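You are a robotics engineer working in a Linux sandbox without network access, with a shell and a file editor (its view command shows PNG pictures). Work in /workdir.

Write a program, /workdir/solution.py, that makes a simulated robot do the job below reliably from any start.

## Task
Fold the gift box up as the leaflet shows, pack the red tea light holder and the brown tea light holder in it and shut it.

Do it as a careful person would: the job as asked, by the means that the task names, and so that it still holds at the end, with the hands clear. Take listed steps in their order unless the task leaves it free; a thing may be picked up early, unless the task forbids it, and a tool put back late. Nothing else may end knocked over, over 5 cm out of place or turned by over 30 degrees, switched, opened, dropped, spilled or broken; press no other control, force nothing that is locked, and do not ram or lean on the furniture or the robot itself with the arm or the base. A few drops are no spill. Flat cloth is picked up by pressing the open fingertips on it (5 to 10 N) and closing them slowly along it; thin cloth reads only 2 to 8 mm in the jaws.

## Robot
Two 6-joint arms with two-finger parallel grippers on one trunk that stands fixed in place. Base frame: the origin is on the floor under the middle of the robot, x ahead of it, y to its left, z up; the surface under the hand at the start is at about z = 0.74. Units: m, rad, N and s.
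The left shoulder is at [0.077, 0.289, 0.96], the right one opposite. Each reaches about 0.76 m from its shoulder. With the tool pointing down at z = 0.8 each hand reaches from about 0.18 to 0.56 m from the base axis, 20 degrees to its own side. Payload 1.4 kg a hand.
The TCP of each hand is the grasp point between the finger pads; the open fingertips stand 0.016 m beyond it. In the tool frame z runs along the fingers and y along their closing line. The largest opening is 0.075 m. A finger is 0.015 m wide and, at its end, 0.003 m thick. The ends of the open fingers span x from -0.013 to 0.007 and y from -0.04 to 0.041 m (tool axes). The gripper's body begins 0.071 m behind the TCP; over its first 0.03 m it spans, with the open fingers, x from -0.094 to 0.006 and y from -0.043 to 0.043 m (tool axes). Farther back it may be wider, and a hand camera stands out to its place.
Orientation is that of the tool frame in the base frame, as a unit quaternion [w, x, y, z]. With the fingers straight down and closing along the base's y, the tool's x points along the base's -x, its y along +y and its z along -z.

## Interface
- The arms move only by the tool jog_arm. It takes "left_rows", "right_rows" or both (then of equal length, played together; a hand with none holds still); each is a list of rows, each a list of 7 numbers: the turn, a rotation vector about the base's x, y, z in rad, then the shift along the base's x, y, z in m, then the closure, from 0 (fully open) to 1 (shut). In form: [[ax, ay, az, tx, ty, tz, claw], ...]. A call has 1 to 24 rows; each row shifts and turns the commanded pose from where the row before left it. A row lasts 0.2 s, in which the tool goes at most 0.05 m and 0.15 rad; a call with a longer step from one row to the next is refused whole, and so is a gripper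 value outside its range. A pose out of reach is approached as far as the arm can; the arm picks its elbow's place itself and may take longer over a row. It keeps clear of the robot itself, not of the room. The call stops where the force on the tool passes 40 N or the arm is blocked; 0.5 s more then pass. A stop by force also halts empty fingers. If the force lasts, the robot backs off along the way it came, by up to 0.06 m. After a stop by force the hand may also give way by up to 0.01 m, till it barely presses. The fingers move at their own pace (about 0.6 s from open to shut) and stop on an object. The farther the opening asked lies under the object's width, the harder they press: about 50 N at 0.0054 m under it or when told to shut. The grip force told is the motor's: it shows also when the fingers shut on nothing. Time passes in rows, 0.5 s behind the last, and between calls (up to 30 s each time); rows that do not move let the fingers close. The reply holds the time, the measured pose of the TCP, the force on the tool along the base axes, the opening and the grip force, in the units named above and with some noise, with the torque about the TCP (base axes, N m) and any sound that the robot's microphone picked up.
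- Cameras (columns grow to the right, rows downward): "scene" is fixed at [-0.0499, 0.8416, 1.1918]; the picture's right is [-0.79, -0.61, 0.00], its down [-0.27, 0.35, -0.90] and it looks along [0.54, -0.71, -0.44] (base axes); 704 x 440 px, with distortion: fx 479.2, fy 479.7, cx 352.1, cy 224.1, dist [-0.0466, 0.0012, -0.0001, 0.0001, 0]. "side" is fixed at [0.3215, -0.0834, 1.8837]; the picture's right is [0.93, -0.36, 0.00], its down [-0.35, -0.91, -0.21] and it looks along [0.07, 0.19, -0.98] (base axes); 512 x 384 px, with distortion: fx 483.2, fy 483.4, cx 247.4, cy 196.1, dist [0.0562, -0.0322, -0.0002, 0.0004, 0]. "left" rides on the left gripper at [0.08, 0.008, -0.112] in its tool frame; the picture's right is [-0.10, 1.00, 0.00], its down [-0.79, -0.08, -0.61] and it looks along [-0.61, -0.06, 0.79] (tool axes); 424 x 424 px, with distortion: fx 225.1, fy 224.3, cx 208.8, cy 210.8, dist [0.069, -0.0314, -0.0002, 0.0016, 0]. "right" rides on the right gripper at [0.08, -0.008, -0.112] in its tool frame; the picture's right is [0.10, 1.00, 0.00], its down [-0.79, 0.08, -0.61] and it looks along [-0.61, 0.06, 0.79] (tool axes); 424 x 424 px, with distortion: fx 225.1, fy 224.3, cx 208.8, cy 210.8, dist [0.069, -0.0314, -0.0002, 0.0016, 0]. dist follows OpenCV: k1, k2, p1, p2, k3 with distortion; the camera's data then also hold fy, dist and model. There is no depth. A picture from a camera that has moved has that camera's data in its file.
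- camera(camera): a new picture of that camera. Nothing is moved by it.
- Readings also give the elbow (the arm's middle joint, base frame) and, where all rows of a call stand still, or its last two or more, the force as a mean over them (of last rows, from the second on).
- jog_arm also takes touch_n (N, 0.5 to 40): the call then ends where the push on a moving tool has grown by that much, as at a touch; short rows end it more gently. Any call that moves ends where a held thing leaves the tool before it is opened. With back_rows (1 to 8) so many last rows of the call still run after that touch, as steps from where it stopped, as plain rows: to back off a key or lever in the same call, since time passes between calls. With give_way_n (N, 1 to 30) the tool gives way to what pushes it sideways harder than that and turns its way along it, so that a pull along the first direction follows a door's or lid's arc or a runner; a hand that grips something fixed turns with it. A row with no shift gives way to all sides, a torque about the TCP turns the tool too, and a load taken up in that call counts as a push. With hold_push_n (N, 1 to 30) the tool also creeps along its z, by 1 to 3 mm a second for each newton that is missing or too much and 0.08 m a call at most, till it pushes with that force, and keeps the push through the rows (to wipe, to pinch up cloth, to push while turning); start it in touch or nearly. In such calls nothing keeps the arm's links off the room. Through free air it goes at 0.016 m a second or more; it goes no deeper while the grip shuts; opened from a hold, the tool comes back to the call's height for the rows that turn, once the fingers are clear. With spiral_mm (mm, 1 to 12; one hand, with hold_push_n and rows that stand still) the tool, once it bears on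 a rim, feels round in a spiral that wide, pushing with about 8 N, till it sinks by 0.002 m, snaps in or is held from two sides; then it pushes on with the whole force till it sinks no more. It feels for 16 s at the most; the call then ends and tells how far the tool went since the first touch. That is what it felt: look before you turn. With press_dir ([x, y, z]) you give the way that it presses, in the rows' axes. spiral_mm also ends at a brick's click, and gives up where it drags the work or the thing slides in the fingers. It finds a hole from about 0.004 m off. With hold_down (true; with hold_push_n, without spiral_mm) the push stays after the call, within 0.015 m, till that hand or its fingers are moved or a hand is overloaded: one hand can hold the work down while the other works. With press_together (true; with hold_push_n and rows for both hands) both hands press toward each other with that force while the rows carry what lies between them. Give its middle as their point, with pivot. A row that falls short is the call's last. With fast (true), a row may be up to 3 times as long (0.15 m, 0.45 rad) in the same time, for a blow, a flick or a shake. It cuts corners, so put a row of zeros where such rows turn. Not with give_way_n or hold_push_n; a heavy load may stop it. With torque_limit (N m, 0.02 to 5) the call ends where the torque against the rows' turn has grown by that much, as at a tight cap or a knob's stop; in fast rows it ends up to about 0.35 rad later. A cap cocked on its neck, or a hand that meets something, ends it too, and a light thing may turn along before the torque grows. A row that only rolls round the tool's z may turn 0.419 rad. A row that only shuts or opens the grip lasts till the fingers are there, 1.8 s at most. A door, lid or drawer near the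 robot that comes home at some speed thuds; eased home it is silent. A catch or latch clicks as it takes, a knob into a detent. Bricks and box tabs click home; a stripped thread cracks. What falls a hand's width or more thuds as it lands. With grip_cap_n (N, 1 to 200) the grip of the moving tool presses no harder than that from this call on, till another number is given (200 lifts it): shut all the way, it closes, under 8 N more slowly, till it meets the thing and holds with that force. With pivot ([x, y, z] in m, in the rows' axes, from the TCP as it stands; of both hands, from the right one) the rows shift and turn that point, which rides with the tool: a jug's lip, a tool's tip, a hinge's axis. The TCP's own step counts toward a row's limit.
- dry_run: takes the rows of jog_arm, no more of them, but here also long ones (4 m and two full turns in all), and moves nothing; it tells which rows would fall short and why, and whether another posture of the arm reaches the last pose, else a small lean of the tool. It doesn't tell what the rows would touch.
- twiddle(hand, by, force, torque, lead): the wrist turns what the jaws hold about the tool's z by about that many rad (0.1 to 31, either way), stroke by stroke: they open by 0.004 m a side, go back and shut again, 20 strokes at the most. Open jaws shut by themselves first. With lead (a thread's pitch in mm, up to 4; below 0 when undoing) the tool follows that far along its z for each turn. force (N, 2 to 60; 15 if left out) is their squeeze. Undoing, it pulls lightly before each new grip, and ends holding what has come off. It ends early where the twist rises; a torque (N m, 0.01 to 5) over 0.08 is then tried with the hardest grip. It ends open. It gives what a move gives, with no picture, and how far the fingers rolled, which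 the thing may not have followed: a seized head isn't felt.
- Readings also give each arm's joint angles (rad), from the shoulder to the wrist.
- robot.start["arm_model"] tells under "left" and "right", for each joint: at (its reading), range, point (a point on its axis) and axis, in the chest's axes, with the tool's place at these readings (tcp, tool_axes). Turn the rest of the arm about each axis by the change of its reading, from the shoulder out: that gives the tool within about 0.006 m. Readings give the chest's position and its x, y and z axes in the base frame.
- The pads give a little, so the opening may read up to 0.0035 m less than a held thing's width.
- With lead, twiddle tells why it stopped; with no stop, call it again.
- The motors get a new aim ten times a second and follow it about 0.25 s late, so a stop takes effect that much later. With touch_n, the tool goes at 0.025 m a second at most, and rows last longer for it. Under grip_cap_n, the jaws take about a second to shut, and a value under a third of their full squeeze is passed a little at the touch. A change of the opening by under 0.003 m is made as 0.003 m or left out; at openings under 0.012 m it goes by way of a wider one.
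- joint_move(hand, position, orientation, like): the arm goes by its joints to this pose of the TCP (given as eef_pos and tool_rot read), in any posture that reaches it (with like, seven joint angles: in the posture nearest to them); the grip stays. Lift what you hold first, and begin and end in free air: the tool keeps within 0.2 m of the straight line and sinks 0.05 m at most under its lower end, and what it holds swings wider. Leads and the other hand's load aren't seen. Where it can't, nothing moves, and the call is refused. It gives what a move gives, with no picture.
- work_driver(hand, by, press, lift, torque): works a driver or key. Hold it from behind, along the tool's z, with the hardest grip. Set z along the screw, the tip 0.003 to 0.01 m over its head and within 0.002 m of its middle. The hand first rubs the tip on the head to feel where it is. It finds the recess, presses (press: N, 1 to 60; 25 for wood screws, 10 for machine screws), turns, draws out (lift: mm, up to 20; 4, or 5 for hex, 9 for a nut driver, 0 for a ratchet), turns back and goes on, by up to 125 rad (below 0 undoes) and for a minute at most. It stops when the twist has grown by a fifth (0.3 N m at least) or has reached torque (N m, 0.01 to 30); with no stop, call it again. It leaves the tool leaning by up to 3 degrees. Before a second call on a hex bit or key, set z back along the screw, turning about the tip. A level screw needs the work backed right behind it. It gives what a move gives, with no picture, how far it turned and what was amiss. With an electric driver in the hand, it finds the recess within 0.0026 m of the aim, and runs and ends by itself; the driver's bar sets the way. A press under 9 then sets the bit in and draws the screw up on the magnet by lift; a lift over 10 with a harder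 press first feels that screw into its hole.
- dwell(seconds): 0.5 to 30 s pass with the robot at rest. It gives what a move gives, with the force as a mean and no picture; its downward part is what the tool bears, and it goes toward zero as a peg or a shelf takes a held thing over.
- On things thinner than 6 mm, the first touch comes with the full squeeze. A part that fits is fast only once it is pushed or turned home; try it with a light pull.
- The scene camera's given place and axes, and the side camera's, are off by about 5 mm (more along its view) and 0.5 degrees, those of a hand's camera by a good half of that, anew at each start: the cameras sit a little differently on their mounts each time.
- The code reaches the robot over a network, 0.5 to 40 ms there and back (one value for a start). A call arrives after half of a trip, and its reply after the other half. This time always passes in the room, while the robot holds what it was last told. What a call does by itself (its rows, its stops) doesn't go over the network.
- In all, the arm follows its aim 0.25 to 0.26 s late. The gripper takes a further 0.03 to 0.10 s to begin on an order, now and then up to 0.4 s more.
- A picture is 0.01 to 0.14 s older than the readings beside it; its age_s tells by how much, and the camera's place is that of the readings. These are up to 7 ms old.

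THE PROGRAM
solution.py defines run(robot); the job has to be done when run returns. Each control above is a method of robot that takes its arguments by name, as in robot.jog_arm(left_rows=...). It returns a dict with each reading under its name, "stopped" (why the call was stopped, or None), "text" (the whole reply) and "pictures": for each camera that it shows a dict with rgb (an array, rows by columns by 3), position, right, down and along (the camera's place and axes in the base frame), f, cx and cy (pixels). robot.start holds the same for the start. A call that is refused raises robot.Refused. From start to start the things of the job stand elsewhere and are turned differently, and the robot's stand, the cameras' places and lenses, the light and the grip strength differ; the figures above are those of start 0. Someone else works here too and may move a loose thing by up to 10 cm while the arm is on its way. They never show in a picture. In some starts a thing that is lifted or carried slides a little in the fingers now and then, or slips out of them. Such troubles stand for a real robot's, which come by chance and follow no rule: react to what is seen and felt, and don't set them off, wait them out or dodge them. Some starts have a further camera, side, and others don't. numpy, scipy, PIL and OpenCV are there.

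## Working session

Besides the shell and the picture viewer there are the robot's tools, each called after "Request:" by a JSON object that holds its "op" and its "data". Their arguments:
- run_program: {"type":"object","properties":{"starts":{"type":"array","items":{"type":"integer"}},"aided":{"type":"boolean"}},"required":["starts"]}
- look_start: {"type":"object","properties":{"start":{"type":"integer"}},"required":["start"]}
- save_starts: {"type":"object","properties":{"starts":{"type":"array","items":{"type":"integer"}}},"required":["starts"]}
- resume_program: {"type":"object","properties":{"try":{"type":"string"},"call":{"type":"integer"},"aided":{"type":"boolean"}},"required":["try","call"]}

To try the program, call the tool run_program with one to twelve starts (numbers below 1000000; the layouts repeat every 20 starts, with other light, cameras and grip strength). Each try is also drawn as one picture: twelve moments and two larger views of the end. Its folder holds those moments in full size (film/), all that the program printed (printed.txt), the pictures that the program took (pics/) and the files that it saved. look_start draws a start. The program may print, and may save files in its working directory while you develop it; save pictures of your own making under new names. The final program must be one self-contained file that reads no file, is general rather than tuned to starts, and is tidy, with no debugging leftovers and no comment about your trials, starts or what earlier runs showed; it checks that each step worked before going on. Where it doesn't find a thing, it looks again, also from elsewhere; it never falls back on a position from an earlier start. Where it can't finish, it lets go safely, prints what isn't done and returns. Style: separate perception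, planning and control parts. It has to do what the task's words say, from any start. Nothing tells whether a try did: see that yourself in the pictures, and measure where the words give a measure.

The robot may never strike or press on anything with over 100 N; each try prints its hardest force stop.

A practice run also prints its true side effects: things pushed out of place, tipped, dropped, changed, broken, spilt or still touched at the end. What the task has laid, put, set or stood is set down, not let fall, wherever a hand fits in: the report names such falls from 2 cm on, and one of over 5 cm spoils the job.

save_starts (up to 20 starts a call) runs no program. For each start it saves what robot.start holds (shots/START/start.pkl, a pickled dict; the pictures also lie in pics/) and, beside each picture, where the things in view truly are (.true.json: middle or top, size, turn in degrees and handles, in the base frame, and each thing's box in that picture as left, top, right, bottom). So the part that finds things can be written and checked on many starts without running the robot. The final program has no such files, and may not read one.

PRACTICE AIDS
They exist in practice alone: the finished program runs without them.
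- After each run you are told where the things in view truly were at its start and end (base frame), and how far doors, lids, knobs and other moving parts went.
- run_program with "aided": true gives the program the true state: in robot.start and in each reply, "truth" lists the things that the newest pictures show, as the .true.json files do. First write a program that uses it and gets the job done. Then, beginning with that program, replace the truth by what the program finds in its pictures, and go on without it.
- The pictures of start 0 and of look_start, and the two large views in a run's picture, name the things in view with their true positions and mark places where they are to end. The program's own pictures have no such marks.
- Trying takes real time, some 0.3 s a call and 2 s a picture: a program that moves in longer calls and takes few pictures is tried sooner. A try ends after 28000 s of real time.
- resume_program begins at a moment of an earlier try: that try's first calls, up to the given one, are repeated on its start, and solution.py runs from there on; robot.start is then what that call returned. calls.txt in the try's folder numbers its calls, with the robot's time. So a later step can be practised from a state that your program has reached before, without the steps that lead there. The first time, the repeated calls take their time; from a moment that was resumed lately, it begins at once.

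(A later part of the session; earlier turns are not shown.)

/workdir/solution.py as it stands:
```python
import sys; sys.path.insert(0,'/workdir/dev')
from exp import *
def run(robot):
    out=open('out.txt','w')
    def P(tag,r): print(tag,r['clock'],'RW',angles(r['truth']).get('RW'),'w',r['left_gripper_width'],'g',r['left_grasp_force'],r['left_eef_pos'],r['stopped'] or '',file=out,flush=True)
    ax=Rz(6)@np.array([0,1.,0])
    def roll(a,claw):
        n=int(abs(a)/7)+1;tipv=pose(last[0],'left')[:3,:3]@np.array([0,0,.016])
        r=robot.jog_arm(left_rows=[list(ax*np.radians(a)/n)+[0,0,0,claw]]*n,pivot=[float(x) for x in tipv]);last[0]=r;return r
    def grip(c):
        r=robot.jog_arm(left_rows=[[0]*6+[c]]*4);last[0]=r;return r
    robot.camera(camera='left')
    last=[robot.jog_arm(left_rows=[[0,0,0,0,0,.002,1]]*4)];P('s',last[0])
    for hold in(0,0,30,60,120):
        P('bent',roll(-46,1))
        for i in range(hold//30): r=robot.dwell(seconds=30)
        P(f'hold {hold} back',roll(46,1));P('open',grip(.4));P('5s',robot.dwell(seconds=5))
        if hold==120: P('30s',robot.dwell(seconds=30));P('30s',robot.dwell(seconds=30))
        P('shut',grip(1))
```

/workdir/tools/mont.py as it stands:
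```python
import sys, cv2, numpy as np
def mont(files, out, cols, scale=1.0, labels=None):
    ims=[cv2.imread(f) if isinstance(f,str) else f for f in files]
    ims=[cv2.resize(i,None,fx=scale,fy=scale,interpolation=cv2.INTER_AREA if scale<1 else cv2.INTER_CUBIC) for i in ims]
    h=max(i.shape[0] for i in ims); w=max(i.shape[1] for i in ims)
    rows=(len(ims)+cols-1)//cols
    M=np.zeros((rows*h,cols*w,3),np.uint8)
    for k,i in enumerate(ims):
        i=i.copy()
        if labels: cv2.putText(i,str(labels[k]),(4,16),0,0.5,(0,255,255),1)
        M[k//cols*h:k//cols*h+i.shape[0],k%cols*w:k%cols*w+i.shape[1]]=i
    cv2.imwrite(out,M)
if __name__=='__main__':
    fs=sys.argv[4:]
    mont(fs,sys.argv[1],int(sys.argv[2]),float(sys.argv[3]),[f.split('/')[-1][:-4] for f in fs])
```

```bash
cd /workdir; d=$(ls -d runs/* | tail -1); grep -v ^look $d/out.txt
```

```text
s 193.9 RW 90.7 w 0.0021 g 52.6 [0.4474, 0.2349, 0.7593] 
bent 195.8 RW 127.2 w 0.0034 g 52.9 [0.4315, 0.2315, 0.7567] 
hold 0 back 197.8 RW 90.6 w 0.0021 g 52.9 [0.4411, 0.2336, 0.7605] 
open 199.5 RW 75.0 w 0.0444 g 0.1 [0.4505, 0.2324, 0.7595] 
5s 205.1 RW 75.0 w 0.0444 g 0.1 [0.4505, 0.2325, 0.7595] 
shut 207.6 RW 89.4 w 0.0021 g 52.9 [0.4393, 0.2329, 0.7588] 
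bent 209.5 RW 126.2 w 0.0039 g 52.7 [0.4288, 0.2305, 0.7556] 
hold 0 back 211.5 RW 90.4 w 0.0021 g 53.2 [0.4385, 0.2326, 0.7607] 
open 213.2 RW 75.0 w 0.0445 g 0.0 [0.45, 0.2327, 0.7595] 
5s 218.8 RW 75.0 w 0.0445 g 0.0 [0.4499, 0.2327, 0.7595] 
shut 221.3 RW 89.1 w 0.0021 g 52.9 [0.4374, 0.2324, 0.7591] 
bent 223.2 RW 126.0 w 0.004 g 53.0 [0.4272, 0.2301, 0.7545] 
hold 30 back 255.7 RW 90.3 w 0.0021 g 53.3 [0.4391, 0.2315, 0.7612] 
open 257.2 RW 77.7 w 0.0443 g 0.1 [0.4487, 0.231, 0.7593] 
5s 262.8 RW 77.7 w 0.0444 g 0.2 [0.4487, 0.2311, 0.7592] 
shut 265.3 RW 88.9 w 0.0021 g 53.3 [0.4378, 0.231, 0.7591] 
bent 267.3 RW 125.8 w 0.004 g 52.7 [0.4274, 0.229, 0.7552] 
hold 60 back 330.3 RW 91.2 w 0.0021 g 52.5 [0.4422, 0.2302, 0.7614] 
open 331.8 RW 78.3 w 0.0452 g 0.2 [0.4504, 0.2315, 0.7591] 
5s 337.3 RW 78.3 w 0.0452 g 0.1 [0.4503, 0.2316, 0.7591] 
shut 339.9 RW 89.3 w 0.0021 g 46.4 [0.4392, 0.2318, 0.759] 
bent 341.8 RW 126.1 w 0.004 g 52.8 [0.4289, 0.2298, 0.7545] 
hold 120 back 465.9 RW 91.1 w 0.0021 g 47.4 [0.4418, 0.2315, 0.7616] 
open 467.4 RW 79.4 w 0.045 g 0.1 [0.4502, 0.2311, 0.7594] 
5s 473.0 RW 79.4 w 0.045 g 0.1 [0.4501, 0.2311, 0.7594] 
30s 503.5 RW 79.3 w 0.045 g 0.0 [0.4498, 0.2313, 0.7594] 
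30s 534.0 RW 79.3 w 0.045 g 0.0 [0.4495, 0.2313, 0.7594] 
shut 536.6 RW 89.4 w 0.0021 g 52.6 [0.4386, 0.2315, 0.7595] 
```

```bash
cd /workdir
ls runs/021_start15/pics | grep png | tr '\n' ' '; cd runs/021_start15/pics; python3 ../../../tools/mont.py ../../../view/a.png 3 1.2 $(ls *_left.png | tail -9 | sed -n '1p;3p;5p;7p;9p') $(ls *_side.png | tail -1)
```

```text
000_left.png 000_right.png 000_scene.png 000_side.png 002_left.png 004_left.png 007_left.png 009_left.png 013_left.png 024_left.png 035_left.png 045_left.png 056_left.png 059_left.png 071_left.png 074_left.png 088_left.png 091_left.png 106_left.png 109_left.png 123_left.png 126_left.png 137_side.png 138_scene.png 
```

View /workdir/view/a.png

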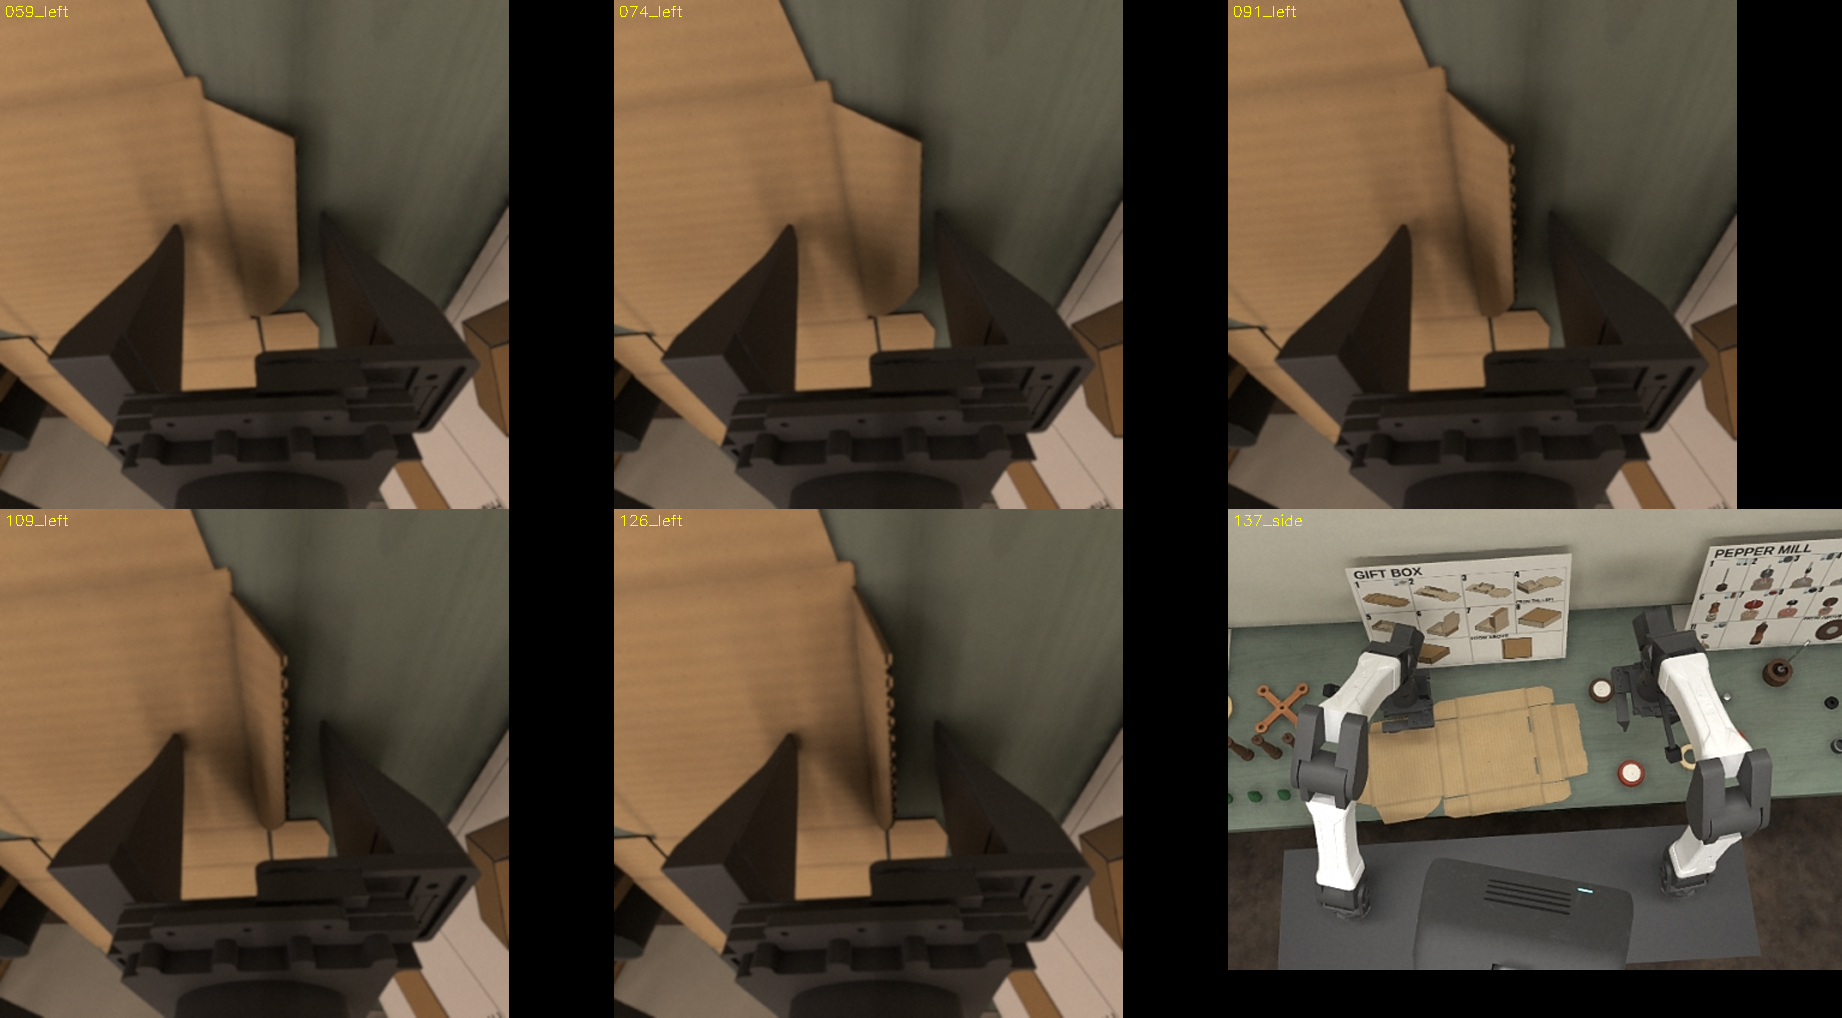

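```bash
cd /workdir; ls; ls dev runs
```

```text
dev
pics
runs
shots
solution.py
start0
tools
view
dev:
__pycache__
armerr.py
ba.py
base.py
coll.pkl
coll.py
collfit.py
exp.py
fit0.py
ortho.py
stiff.py
t1.py
tips.py
views.pkl

runs:
002_start0
003_start0
004_start19
005_start19
006_start19
007_start19
008_start19
009_start15
010_start15
011_start15
012_start15
013_start15
014_start15
015_start15
016_start15
017_start15
018_start15
019_start15
020_start15
021_start15
022_start15
```

```bash
cd /workdir; cat dev/base.py; cat dev/exp.py; cat runs/021_start15/solution.py
```

```text
import numpy as np, cv2, pickle, json, glob, os
from scipy.spatial.transform import Rotation as Ro
np.set_printoptions(precision=4,suppress=True,linewidth=160)
DOWN=np.diag([-1.,1,-1])
def quatR(q): return Ro.from_quat([q[1],q[2],q[3],q[0]]).as_matrix()
def Rquat(R):
    q=Ro.from_matrix(R).as_quat(); return [q[3],q[0],q[1],q[2]]
def expm(v): return cv2.Rodrigues(np.asarray(v,float))[0]
def logm(R): return Ro.from_matrix(R).as_rotvec()
Rx=lambda a:expm([np.radians(a),0,0])
Ry=lambda a:expm([0,np.radians(a),0])
Rz=lambda a:expm([0,0,np.radians(a)])
def T(R=np.eye(3),p=(0,0,0)):
    M=np.eye(4);M[:3,:3]=R;M[:3,3]=p;return M
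def inv(M): return T(M[:3,:3].T,-M[:3,:3].T@M[:3,3])
def ap(M,P): return np.asarray(P)@M[:3,:3].T+M[:3,3]
class Kin:
    def __init__(s,start,h):
        m=start['arm_model'][h]; keep=[0,1,3,4,5,6]
        P=np.array(m['point'])[keep];A=np.array(m['axis'])[keep];at=np.array(m['at'])[keep]
        A/=np.linalg.norm(A,axis=1)[:,None]
        t=np.array(m['tcp']);R=Ro.from_matrix(np.array(m['tool_axes']).T).as_matrix()
        for j in range(6):
            r=expm(-A[j]*at[j])
            P[j+1:]=P[j]+(P[j+1:]-P[j])@r.T;A[j+1:]=A[j+1:]@r.T
            t=P[j]+r@(t-P[j]);R=r@R
        c=np.array(start['chest position'])
        s.P=P+c;s.A=A;s.T0=T(R,t+c);s.lim=np.array(m['range'])[keep]
    def frames(s,q):
        M=np.eye(4);out=[]
        for j in range(6):
            r=expm(s.A[j]*q[j]);M=M@T(r,s.P[j]-r@s.P[j]);out.append(M)
        return out
    def fk(s,q): return s.frames(q)[-1]@s.T0
    def jac(s,q):
        F=s.frames(q);p=(F[-1]@s.T0)[:3,3];J=np.zeros((6,6))
        for j in range(6):
            a=F[j][:3,:3]@s.A[j];J[:3,j]=np.cross(a,p-ap(F[j],s.P[j]));J[3:,j]=a
        return J
    def ik(s,M):
        P,A=s.P,s.A
        W0=np.array([P[5][0],P[4][1],P[4][2]])
        W=ap(M@inv(s.T0),W0)
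        d=W-P[0];az=np.arctan2(d[1],d[0]);q0=az*A[0][2]
        r=expm([0,0,-az]);Rr=r@M[:3,:3]@s.T0[:3,:3].T
        a6=Rr@A[5]
        q4=np.arccos(np.clip(a6[1]*A[5][1],-1,1))
        v=expm(A[4]*q4)@A[5]
        phi=np.arctan2(a6[0],a6[2])-np.arctan2(v[0],v[2])
        Rp=expm([0,phi,0])
        rest=(Rp@expm(A[4]*q4)).T@Rr
        q5=logm(rest)@A[5]
        w=r@d+P[0]-Rp@(W0-P[3])-P[1]
        u1=P[2]-P[1];u2=P[3]-P[2];l1=np.hypot(u1[0],u1[2]);l2=np.hypot(u2[0],u2[2]);L=np.hypot(w[0],w[2])
        c=(L*L-l1*l1-l2*l2)/(2*l1*l2)
        if abs(c)>1: return None
        e=np.arccos(c)
        q2=e-np.arctan2(u2[0],u2[2])
        q1=np.arctan2(w[0],w[2])-np.arctan2(l2*np.sin(e),l1+l2*np.cos(e))
        q3=(phi-q1-q2+np.pi)%(2*np.pi)-np.pi
        return np.array([q0,q1,q2,q3,q4,q5])
    def margin(s,M):
        q=s.ik(M)
        if q is None: return -1
        return min((q-s.lim[:,0]).min(),(s.lim[:,1]-q).min())
def q6(r,h): return np.array(r[h+'_joint angles'])[[0,1,3,4,5,6]]
def pose(r,h): return T(quatR(r[h+'_tool_rot']),r[h+'_eef_pos'])
def camT(p):
    return T(Ro.from_matrix(np.array([p['right'],p['down'],p['along']]).T).as_matrix(),p['position'])
def camK(p): return np.array([[p['f'],0,p['cx']],[0,p['fy'],p['cy']],[0,0,1.]]),np.array(p['dist'],float)
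def proj(p,Pc):
    x=Pc[...,0]/Pc[...,2];y=Pc[...,1]/Pc[...,2];k1,k2,p1,p2,k3=p['dist'];r=x*x+y*y;g=1+r*(k1+r*(k2+r*k3))
    return np.stack([p['f']*(x*g+2*p1*x*y+p2*(r+2*x*x))+p['cx'],p['fy']*(y*g+p1*(r+2*y*y)+2*p2*x*y)+p['cy']],-1)
def rays(p,uv):
    K,d=camK(p);n=cv2.undistortPointsIter(np.asarray(uv,float).reshape(-1,1,2),K,d,None,None,(3,30,1e-9)).reshape(-1,2)
    return np.c_[n,np.ones(len(n))]
def truth_box(tr):
    D={t['name']:t for t in tr}
    if 'gift box' not in D: return None
    b=D['gift box'];return T(Rz(b['yaw']),b['centre'])
class Rob:
    def __init__(s,robot):
        s.robot=robot;s.r=robot.start;s.log=[];s.n=0
        s.claw={h:max(0,1-s.r[h+'_gripper_width']/0.075) for h in('left','right')}
        s.claw={h:(0. if c<0.02 else 1. if c>0.95 else c) for h,c in s.claw.items()}
        s.kin={h:Kin(pickle.load(open('/workdir/shots/0/start.pkl','rb')),h) for h in('left','right')}
        s.cmd={h:pose(s.r,h) for h in('left','right')}
    def jog(s,**k):
        r=s.robot.jog_arm(**k);s.r=r;s.n+=1;s.log.append(('jog',s.n,k,r));return r
    def rows(s,M0,M1,claw,step=0.03,turn=0.12):
        rv=logm(M1[:3,:3]@M0[:3,:3].T);d=M1[:3,3]-M0[:3,3]
        n=int(max(1,np.ceil(np.linalg.norm(rv)/turn),np.ceil(np.linalg.norm(d)/step)))
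        return [[float(x) for x in list(rv/n)+list(d/n)+[claw]]]*n
    def go(s,h,M,claw=None,step=0.03,**k):
        if claw is not None:s.claw[h]=claw
        rows=s.rows(pose(s.r,h),M,s.claw[h],step)
        for i in range(0,len(rows),24): r=s.jog(**{h+'_rows':rows[i:i+24]},**k)
        return r
    def rel(s,h,d,n=1,rv=(0,0,0),**k):
        return s.jog(**{h+'_rows':[[float(x)/n for x in list(rv)+list(d)]+[s.claw[h]]]*n},**k)
    def cam(s,c):
        r=s.robot.camera(camera=c);s.n+=1;s.log.append(('cam',s.n,c,r,s.r));return r
    def show(s,h,tag=''):
        r=s.r;print(tag,'n',s.n,'t',r['clock'],h[0],r[h+'_eef_pos'],'F',r[h+'_wrist_force'],'w',r[h+'_gripper_width'],r['stopped'] or '',[ (k,v) for k,v in r.items() if 'reach' in k or 'sound' in k or 'heard' in k] or '')
    def save(s): pickle.dump(s.log,open('log.pkl','wb'))
from base import *
import ba, fit0
from tips import find_tips
from scipy.optimize import least_squares
XB=ba.X0.copy()
for k,v in {'a':(0,-183.3),'b':(31,-183.4),'c':(33,-186.3),'d':(65,-186.3),'e':(67,-183.4),'f':(81.1,-183.2),'g':(84.2,-130),'h':(90.5,-139.1),'i':(122.6,-139),'j':(132.7,-119),'k':(132.7,-78.3),'k2':(134.6,-78.3),'l2':(134.7,78.3),'l':(132.8,78.3),'m':(132.9,113.3),'n':(122.8,133.4),'o':(89,133.3),'p':(91.9,137.7),'q':(103.4,147.3),'r':(113.5,161.9),'s':(122.4,179.4),'t':(122.4,260.1),'u':(82.5,276),'v':(77.7,282.9),'w':(65.9,322.2),'x':(0,322.2),'s1':(88.6,-80),'s2':(89,-128),'s3':(88.3,81),'s4':(88.4,129),'s5':(31,-75.8),'s6':(66,-75.7)}.items():
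    XB[ba.keys.index(k)]=(v[0]*.998,(v[1]+.6)*.996)
SHORT={'left side':'L','right side':'R','left front ear':'LF','right front ear':'RF','left back ear':'LB','right back ear':'RB','front wall':'F','wall top':'T','inner wall':'I','back wall':'B','lid':'D','left lid wing':'LW','right lid wing':'RW','lid flap':'P'}
def angles(tr): return {SHORT[t['name'][9:]]:t['now'] for t in tr if t['name'][9:] in SHORT}
KP=np.array([80,80,80,10,10,10.])
TIP=np.array([0,0,.016])
class Exp(Rob):
    def __init__(s,robot):
        super().__init__(robot);s.B=truth_box(robot.start['truth']);s.off={h:np.zeros(6) for h in s.kin};s.E={h:np.eye(4) for h in s.kin};s.mount={h:np.zeros(3) for h in s.kin};s.obs={h:[] for h in s.kin}
        s.out=open('out.txt','w');s.A={};s.pt={h:TIP for h in s.kin}
    def p(s,*a): print(*a,file=s.out,flush=True)
    def true(s,h): return s.E[h]@s.kin[h].fk(s.kin[h].ik(pose(s.r,h))+s.off[h])
    def toread(s,h,M,W=None):
        K=s.kin[h];q=K.ik(inv(s.E[h])@M)
        if W is not None:
            W=np.r_[W,0,0,0][:6];f=s.B[:3,:3]@W[:3];t=s.B[:3,:3]@W[3:]+np.cross(M[:3,:3]@s.pt[h],f)
            q=q+K.jac(q).T@np.r_[f,t]/KP
        return K.fk(q-s.off[h])
    def wrench(s,h):
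        K=s.kin[h];q=K.ik(pose(s.r,h));tau=KP*(K.ik(s.cmd[h])-q);J=K.jac(q+s.off[h])
        A=J[:3].T+np.cross(J[3:].T,s.true(h)[:3,:3]@s.pt[h]);w=1/np.array([.4,.7,.5,.06,.06,.08])
        f=np.linalg.lstsq(A*w[:,None],tau*w,rcond=None)[0]
        return s.B[:3,:3].T@f,tau-A@f
    def look(s,h,tips=False,wide=False):
        p=s.cam(h)['pictures'][h];Tc=inv(pose(s.r,h))@camT(p)
        if tips:
            uv=find_tips(p,Tc);P=np.array([[.0054,-.0385,.016],[.0054,.0385,.016]])
            o=least_squares(lambda x:(proj(p,ap(inv(T(p=x)@Tc),P))-uv).ravel(),np.zeros(3));s.mount[h]=o.x;s.p('mount',h,o.x*1000,abs(o.fun).max())
        Tc=T(p=s.mount[h])@Tc;CB0=CB=inv(s.true(h)@Tc)@s.B
        if wide: CB=fit0.fit(p,CB)[0]
        for rg in(6,4,3,2.5):
            idx,tg,n,low=ba.match(p,CB,XB,rg);P=ba.pts(XB)[0][idx]
            def res(x):
                M=T(expm(x[:3]),x[3:])@CB;D=M@inv(CB0)
                return np.r_[((proj(p,ap(M,P))-tg)*n).sum(1),logm(D[:3,:3])*(5 if wide else 40),D[:3,3]*50]
            o=least_squares(res,np.zeros(6),loss='cauchy',f_scale=rg/6);CB=T(expm(o.x[:3]),o.x[3:])@CB
        Mt=s.B@inv(CB)@inv(Tc);old=s.true(h);q=s.kin[h].ik(pose(s.r,h));s.obs[h].append((q,Mt))
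        def r2(x):
            out=[]
            for q,M in s.obs[h]:
                F=s.kin[h].fk(q+x);out+=list((F[:3,3]-M[:3,3])/.002)+list(logm(F[:3,:3]@M[:3,:3].T)/.006)
            return np.r_[out,x/.04]
        s.off[h]=least_squares(r2,s.off[h]).x;s.E[h]=Mt@inv(s.kin[h].fk(q+s.off[h]))
        s.p('look',h,len(idx),np.median(abs(o.fun)).round(2),'jump',((Mt[:3,3]-old[:3,3])*1000).round(1))
    def tip(s,h): return ap(inv(s.B)@s.true(h),s.pt[h])*1000
    def M(s,h,p,R): 
        R=s.B[:3,:3]@R;return T(R,ap(s.B,np.array(p)/1000)-R@s.pt[h])
    def path(s,P,claw=None,step=.03,**k):
        """P: {hand:[(tip mm in box frame, R in box frame),...]} one row each, from the commanded pose"""
        rows={}
        for h,L in P.items():
            rr=[]
            for w in L:
                if len(w)>3:s.claw[h]=w[3]
                M=s.toread(h,s.M(h,*w[:2]),w[2] if len(w)>2 else None);rr+=s.rows(s.cmd[h],M,s.claw[h],step,.13);s.cmd[h]=M
            rows[h]=rr
        n=max(map(len,rows.values()))
        for h in rows: rows[h]+=[[0.]*6+[s.claw[h]]]*(n-len(rows[h]))
        for i in range(0,n,24):
            r=s.jog(**{h+'_rows':v[i:i+24] for h,v in rows.items()},**k)
            if r['stopped'] or any('reach' in k for k in r):
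                s.p('STOP',[round(1000*np.linalg.norm(s.cmd[h][:3,3]-pose(r,h)[:3,3])) for h in rows],r['stopped'],[v for k,v in r.items() if 'reach' in k])
                for h in rows:s.cmd[h]=pose(r,h)
                if not set(k)-{'grip_cap_n'}: s.save();raise SystemExit('stop')
                break
        return r
    def to(s,h,p,R,W=None,claw=None,**k):
        if claw is not None:s.claw[h]=claw
        return s.path({h:[(p,R,W)]},**k)
    def st(s,h,tag='',cam=None):
        tr=s.cam(cam)['truth'] if cam else s.r['truth']
        A=angles(tr);s.A.update(A);b=[t for t in tr if t['name']=='gift box']
        std={'stopped','text','clock','truth','pictures','chest position','chest axes'}
        ex={k:v for k,v in s.r.items() if k not in std and not k.startswith(('left_','right_')) and 'joints allow' not in k}
        s.p(tag,'n',s.n,h[0],s.tip(h).round(1),'F',s.wrench(h)[0].round(1),'lag',round(1000*np.linalg.norm(s.cmd[h][:3,3]-pose(s.r,h)[:3,3])),'|F|',round(np.linalg.norm(s.r[h+'_wrist_force'])),'w',round(s.r[h+'_gripper_width']*1000),' '.join(f'{k}{v:.0f}' for k,v in A.items() if abs(v)>.6),(ap(inv(s.B),b[0]['centre'])*1000).round().astype(int) if b else '',ex or '')
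import sys; sys.path.insert(0,'/workdir/dev')
from exp import *
def run(robot):
    b=Exp(robot);L,R='left','right'
    b.to(L,(-40,230,170),DOWN);b.look(L,wide=True);b.to(L,(-40,230,100),DOWN);b.look(L,tips=True)
    R0=Rz(-90)@DOWN
    def W(w,s=-1): b.pt[L]=np.array([0,s*w/2000,.016])
    def roll():
        M=inv(b.B)@b.true(L);return round(np.degrees(np.arcsin(-M[2,1])),1)
    def st(tag,cam=None): b.st(L,f'{tag} roll {roll()} g {b.r["left_grasp_force"]}',cam)
    w=lambda:b.r['left_gripper_width']*1000
    C=lambda w:float(np.clip(1-w/75,0,1))
    xb=70;w0=122.5-xb;y=215
    W(w0+7);b.to(L,(xb,215,70),R0,claw=C(w0+7));b.look(L,wide=True)
    Rl=Ry(3)@R0
    b.to(L,(xb,y,20),Rl);b.look(L);b.to(L,(xb,y,1.5),Rl,(0,0,-3),step=.005)
    b.to(L,(xb,y,1.5),Rl,(0,0,-28,0,.1,0),step=.008);b.look(L)
    W(w0);b.to(L,(xb,y,1.5),Rl,(-3,0,-28,0,.05,0),claw=C(w0-4),grip_cap_n=16,step=.004);st('squeeze')
    for a in(-3,-10,-15,-20):
        W(w());x=b.tip(L)[0]
        b.to(L,(x,y,1.5),Ry(a)@R0,(-5,0,-28,0,-min(.3,abs(a-3)*.02),0),claw=C(w()-6),step=.008);st(f'a{a}')
    b.to(L,(x,y,1.5),Ry(a)@R0,(-3,0,-25,0,-.2,0),claw=C(w()+8),step=.008);st('rel')
    x=80
    for k in range(3):
        W(52);b.to(L,(x,y,2),Ry(1)@R0,(0,0,-3),claw=C(52),step=.01);b.to(L,(x,y,1.5),Ry(2)@R0,(0,0,-15),step=.01);st('set','left')
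        th=np.radians(b.A['RW']);w0=40*np.cos(th)+3
        W(w0);b.to(L,(x,y,1.5),Ry(1)@R0,(0,0,-18),claw=C(w0-5),grip_cap_n=11,step=.01);st('sq')
        for a in(-10,-20,-30,-40):
            W(w());b.to(L,(x+2,y,1.5),Ry(a)@R0,(0,0,-15,0,-.3,0),claw=C(w()-7),step=.008);st(f'a{a}')
        if b.A['RW']>95:break
        W(w()+20);b.to(L,(x,y,1.5),Ry(a+10)@R0,(0,0,-10),claw=C(w()+20),step=.008);st('rel')
        if b.A['RW']>45:break
    x=81
    def free():
        W(3);b.to(L,(x,y,3),R0,step=.008);b.to(L,(x,y,5),R0,claw=0,step=.004);st('open','left');robot.dwell(seconds=10);b.n+=1;st('10s','left')
        W(75);b.to(L,(x-5,y,3),R0);b.to(L,(x-2,y,1.5),R0,(0,0,-12),step=.004)
        for ww in(45,35,25,15,3): W(ww);b.to(L,(x,y,1.5),R0,(0,0,-12),claw=C(ww-3),grip_cap_n=40,step=.004);st('pinch')
    free();free()
    for A in((-10,-20),(-20,-30,-40)):
        for a in A:
            b.to(L,(x,y,1.5),Ry(a)@R0,(0,0,-8,0,-.3,0),step=.004);st(f'c{a}')
        free()
    b.to(L,(x,y,1.5),Ry(-40)@R0,(0,0,-8,0,-.3,0),step=.004);st('c40');robot.dwell(seconds=20);b.n+=1;st('c40')
    free()
    b.to(L,(x,y,5),R0,claw=0,step=.004)
    b.to(L,(x,y,80),R0,step=.01);st('up','side');b.cam('scene')
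    b.save()
```

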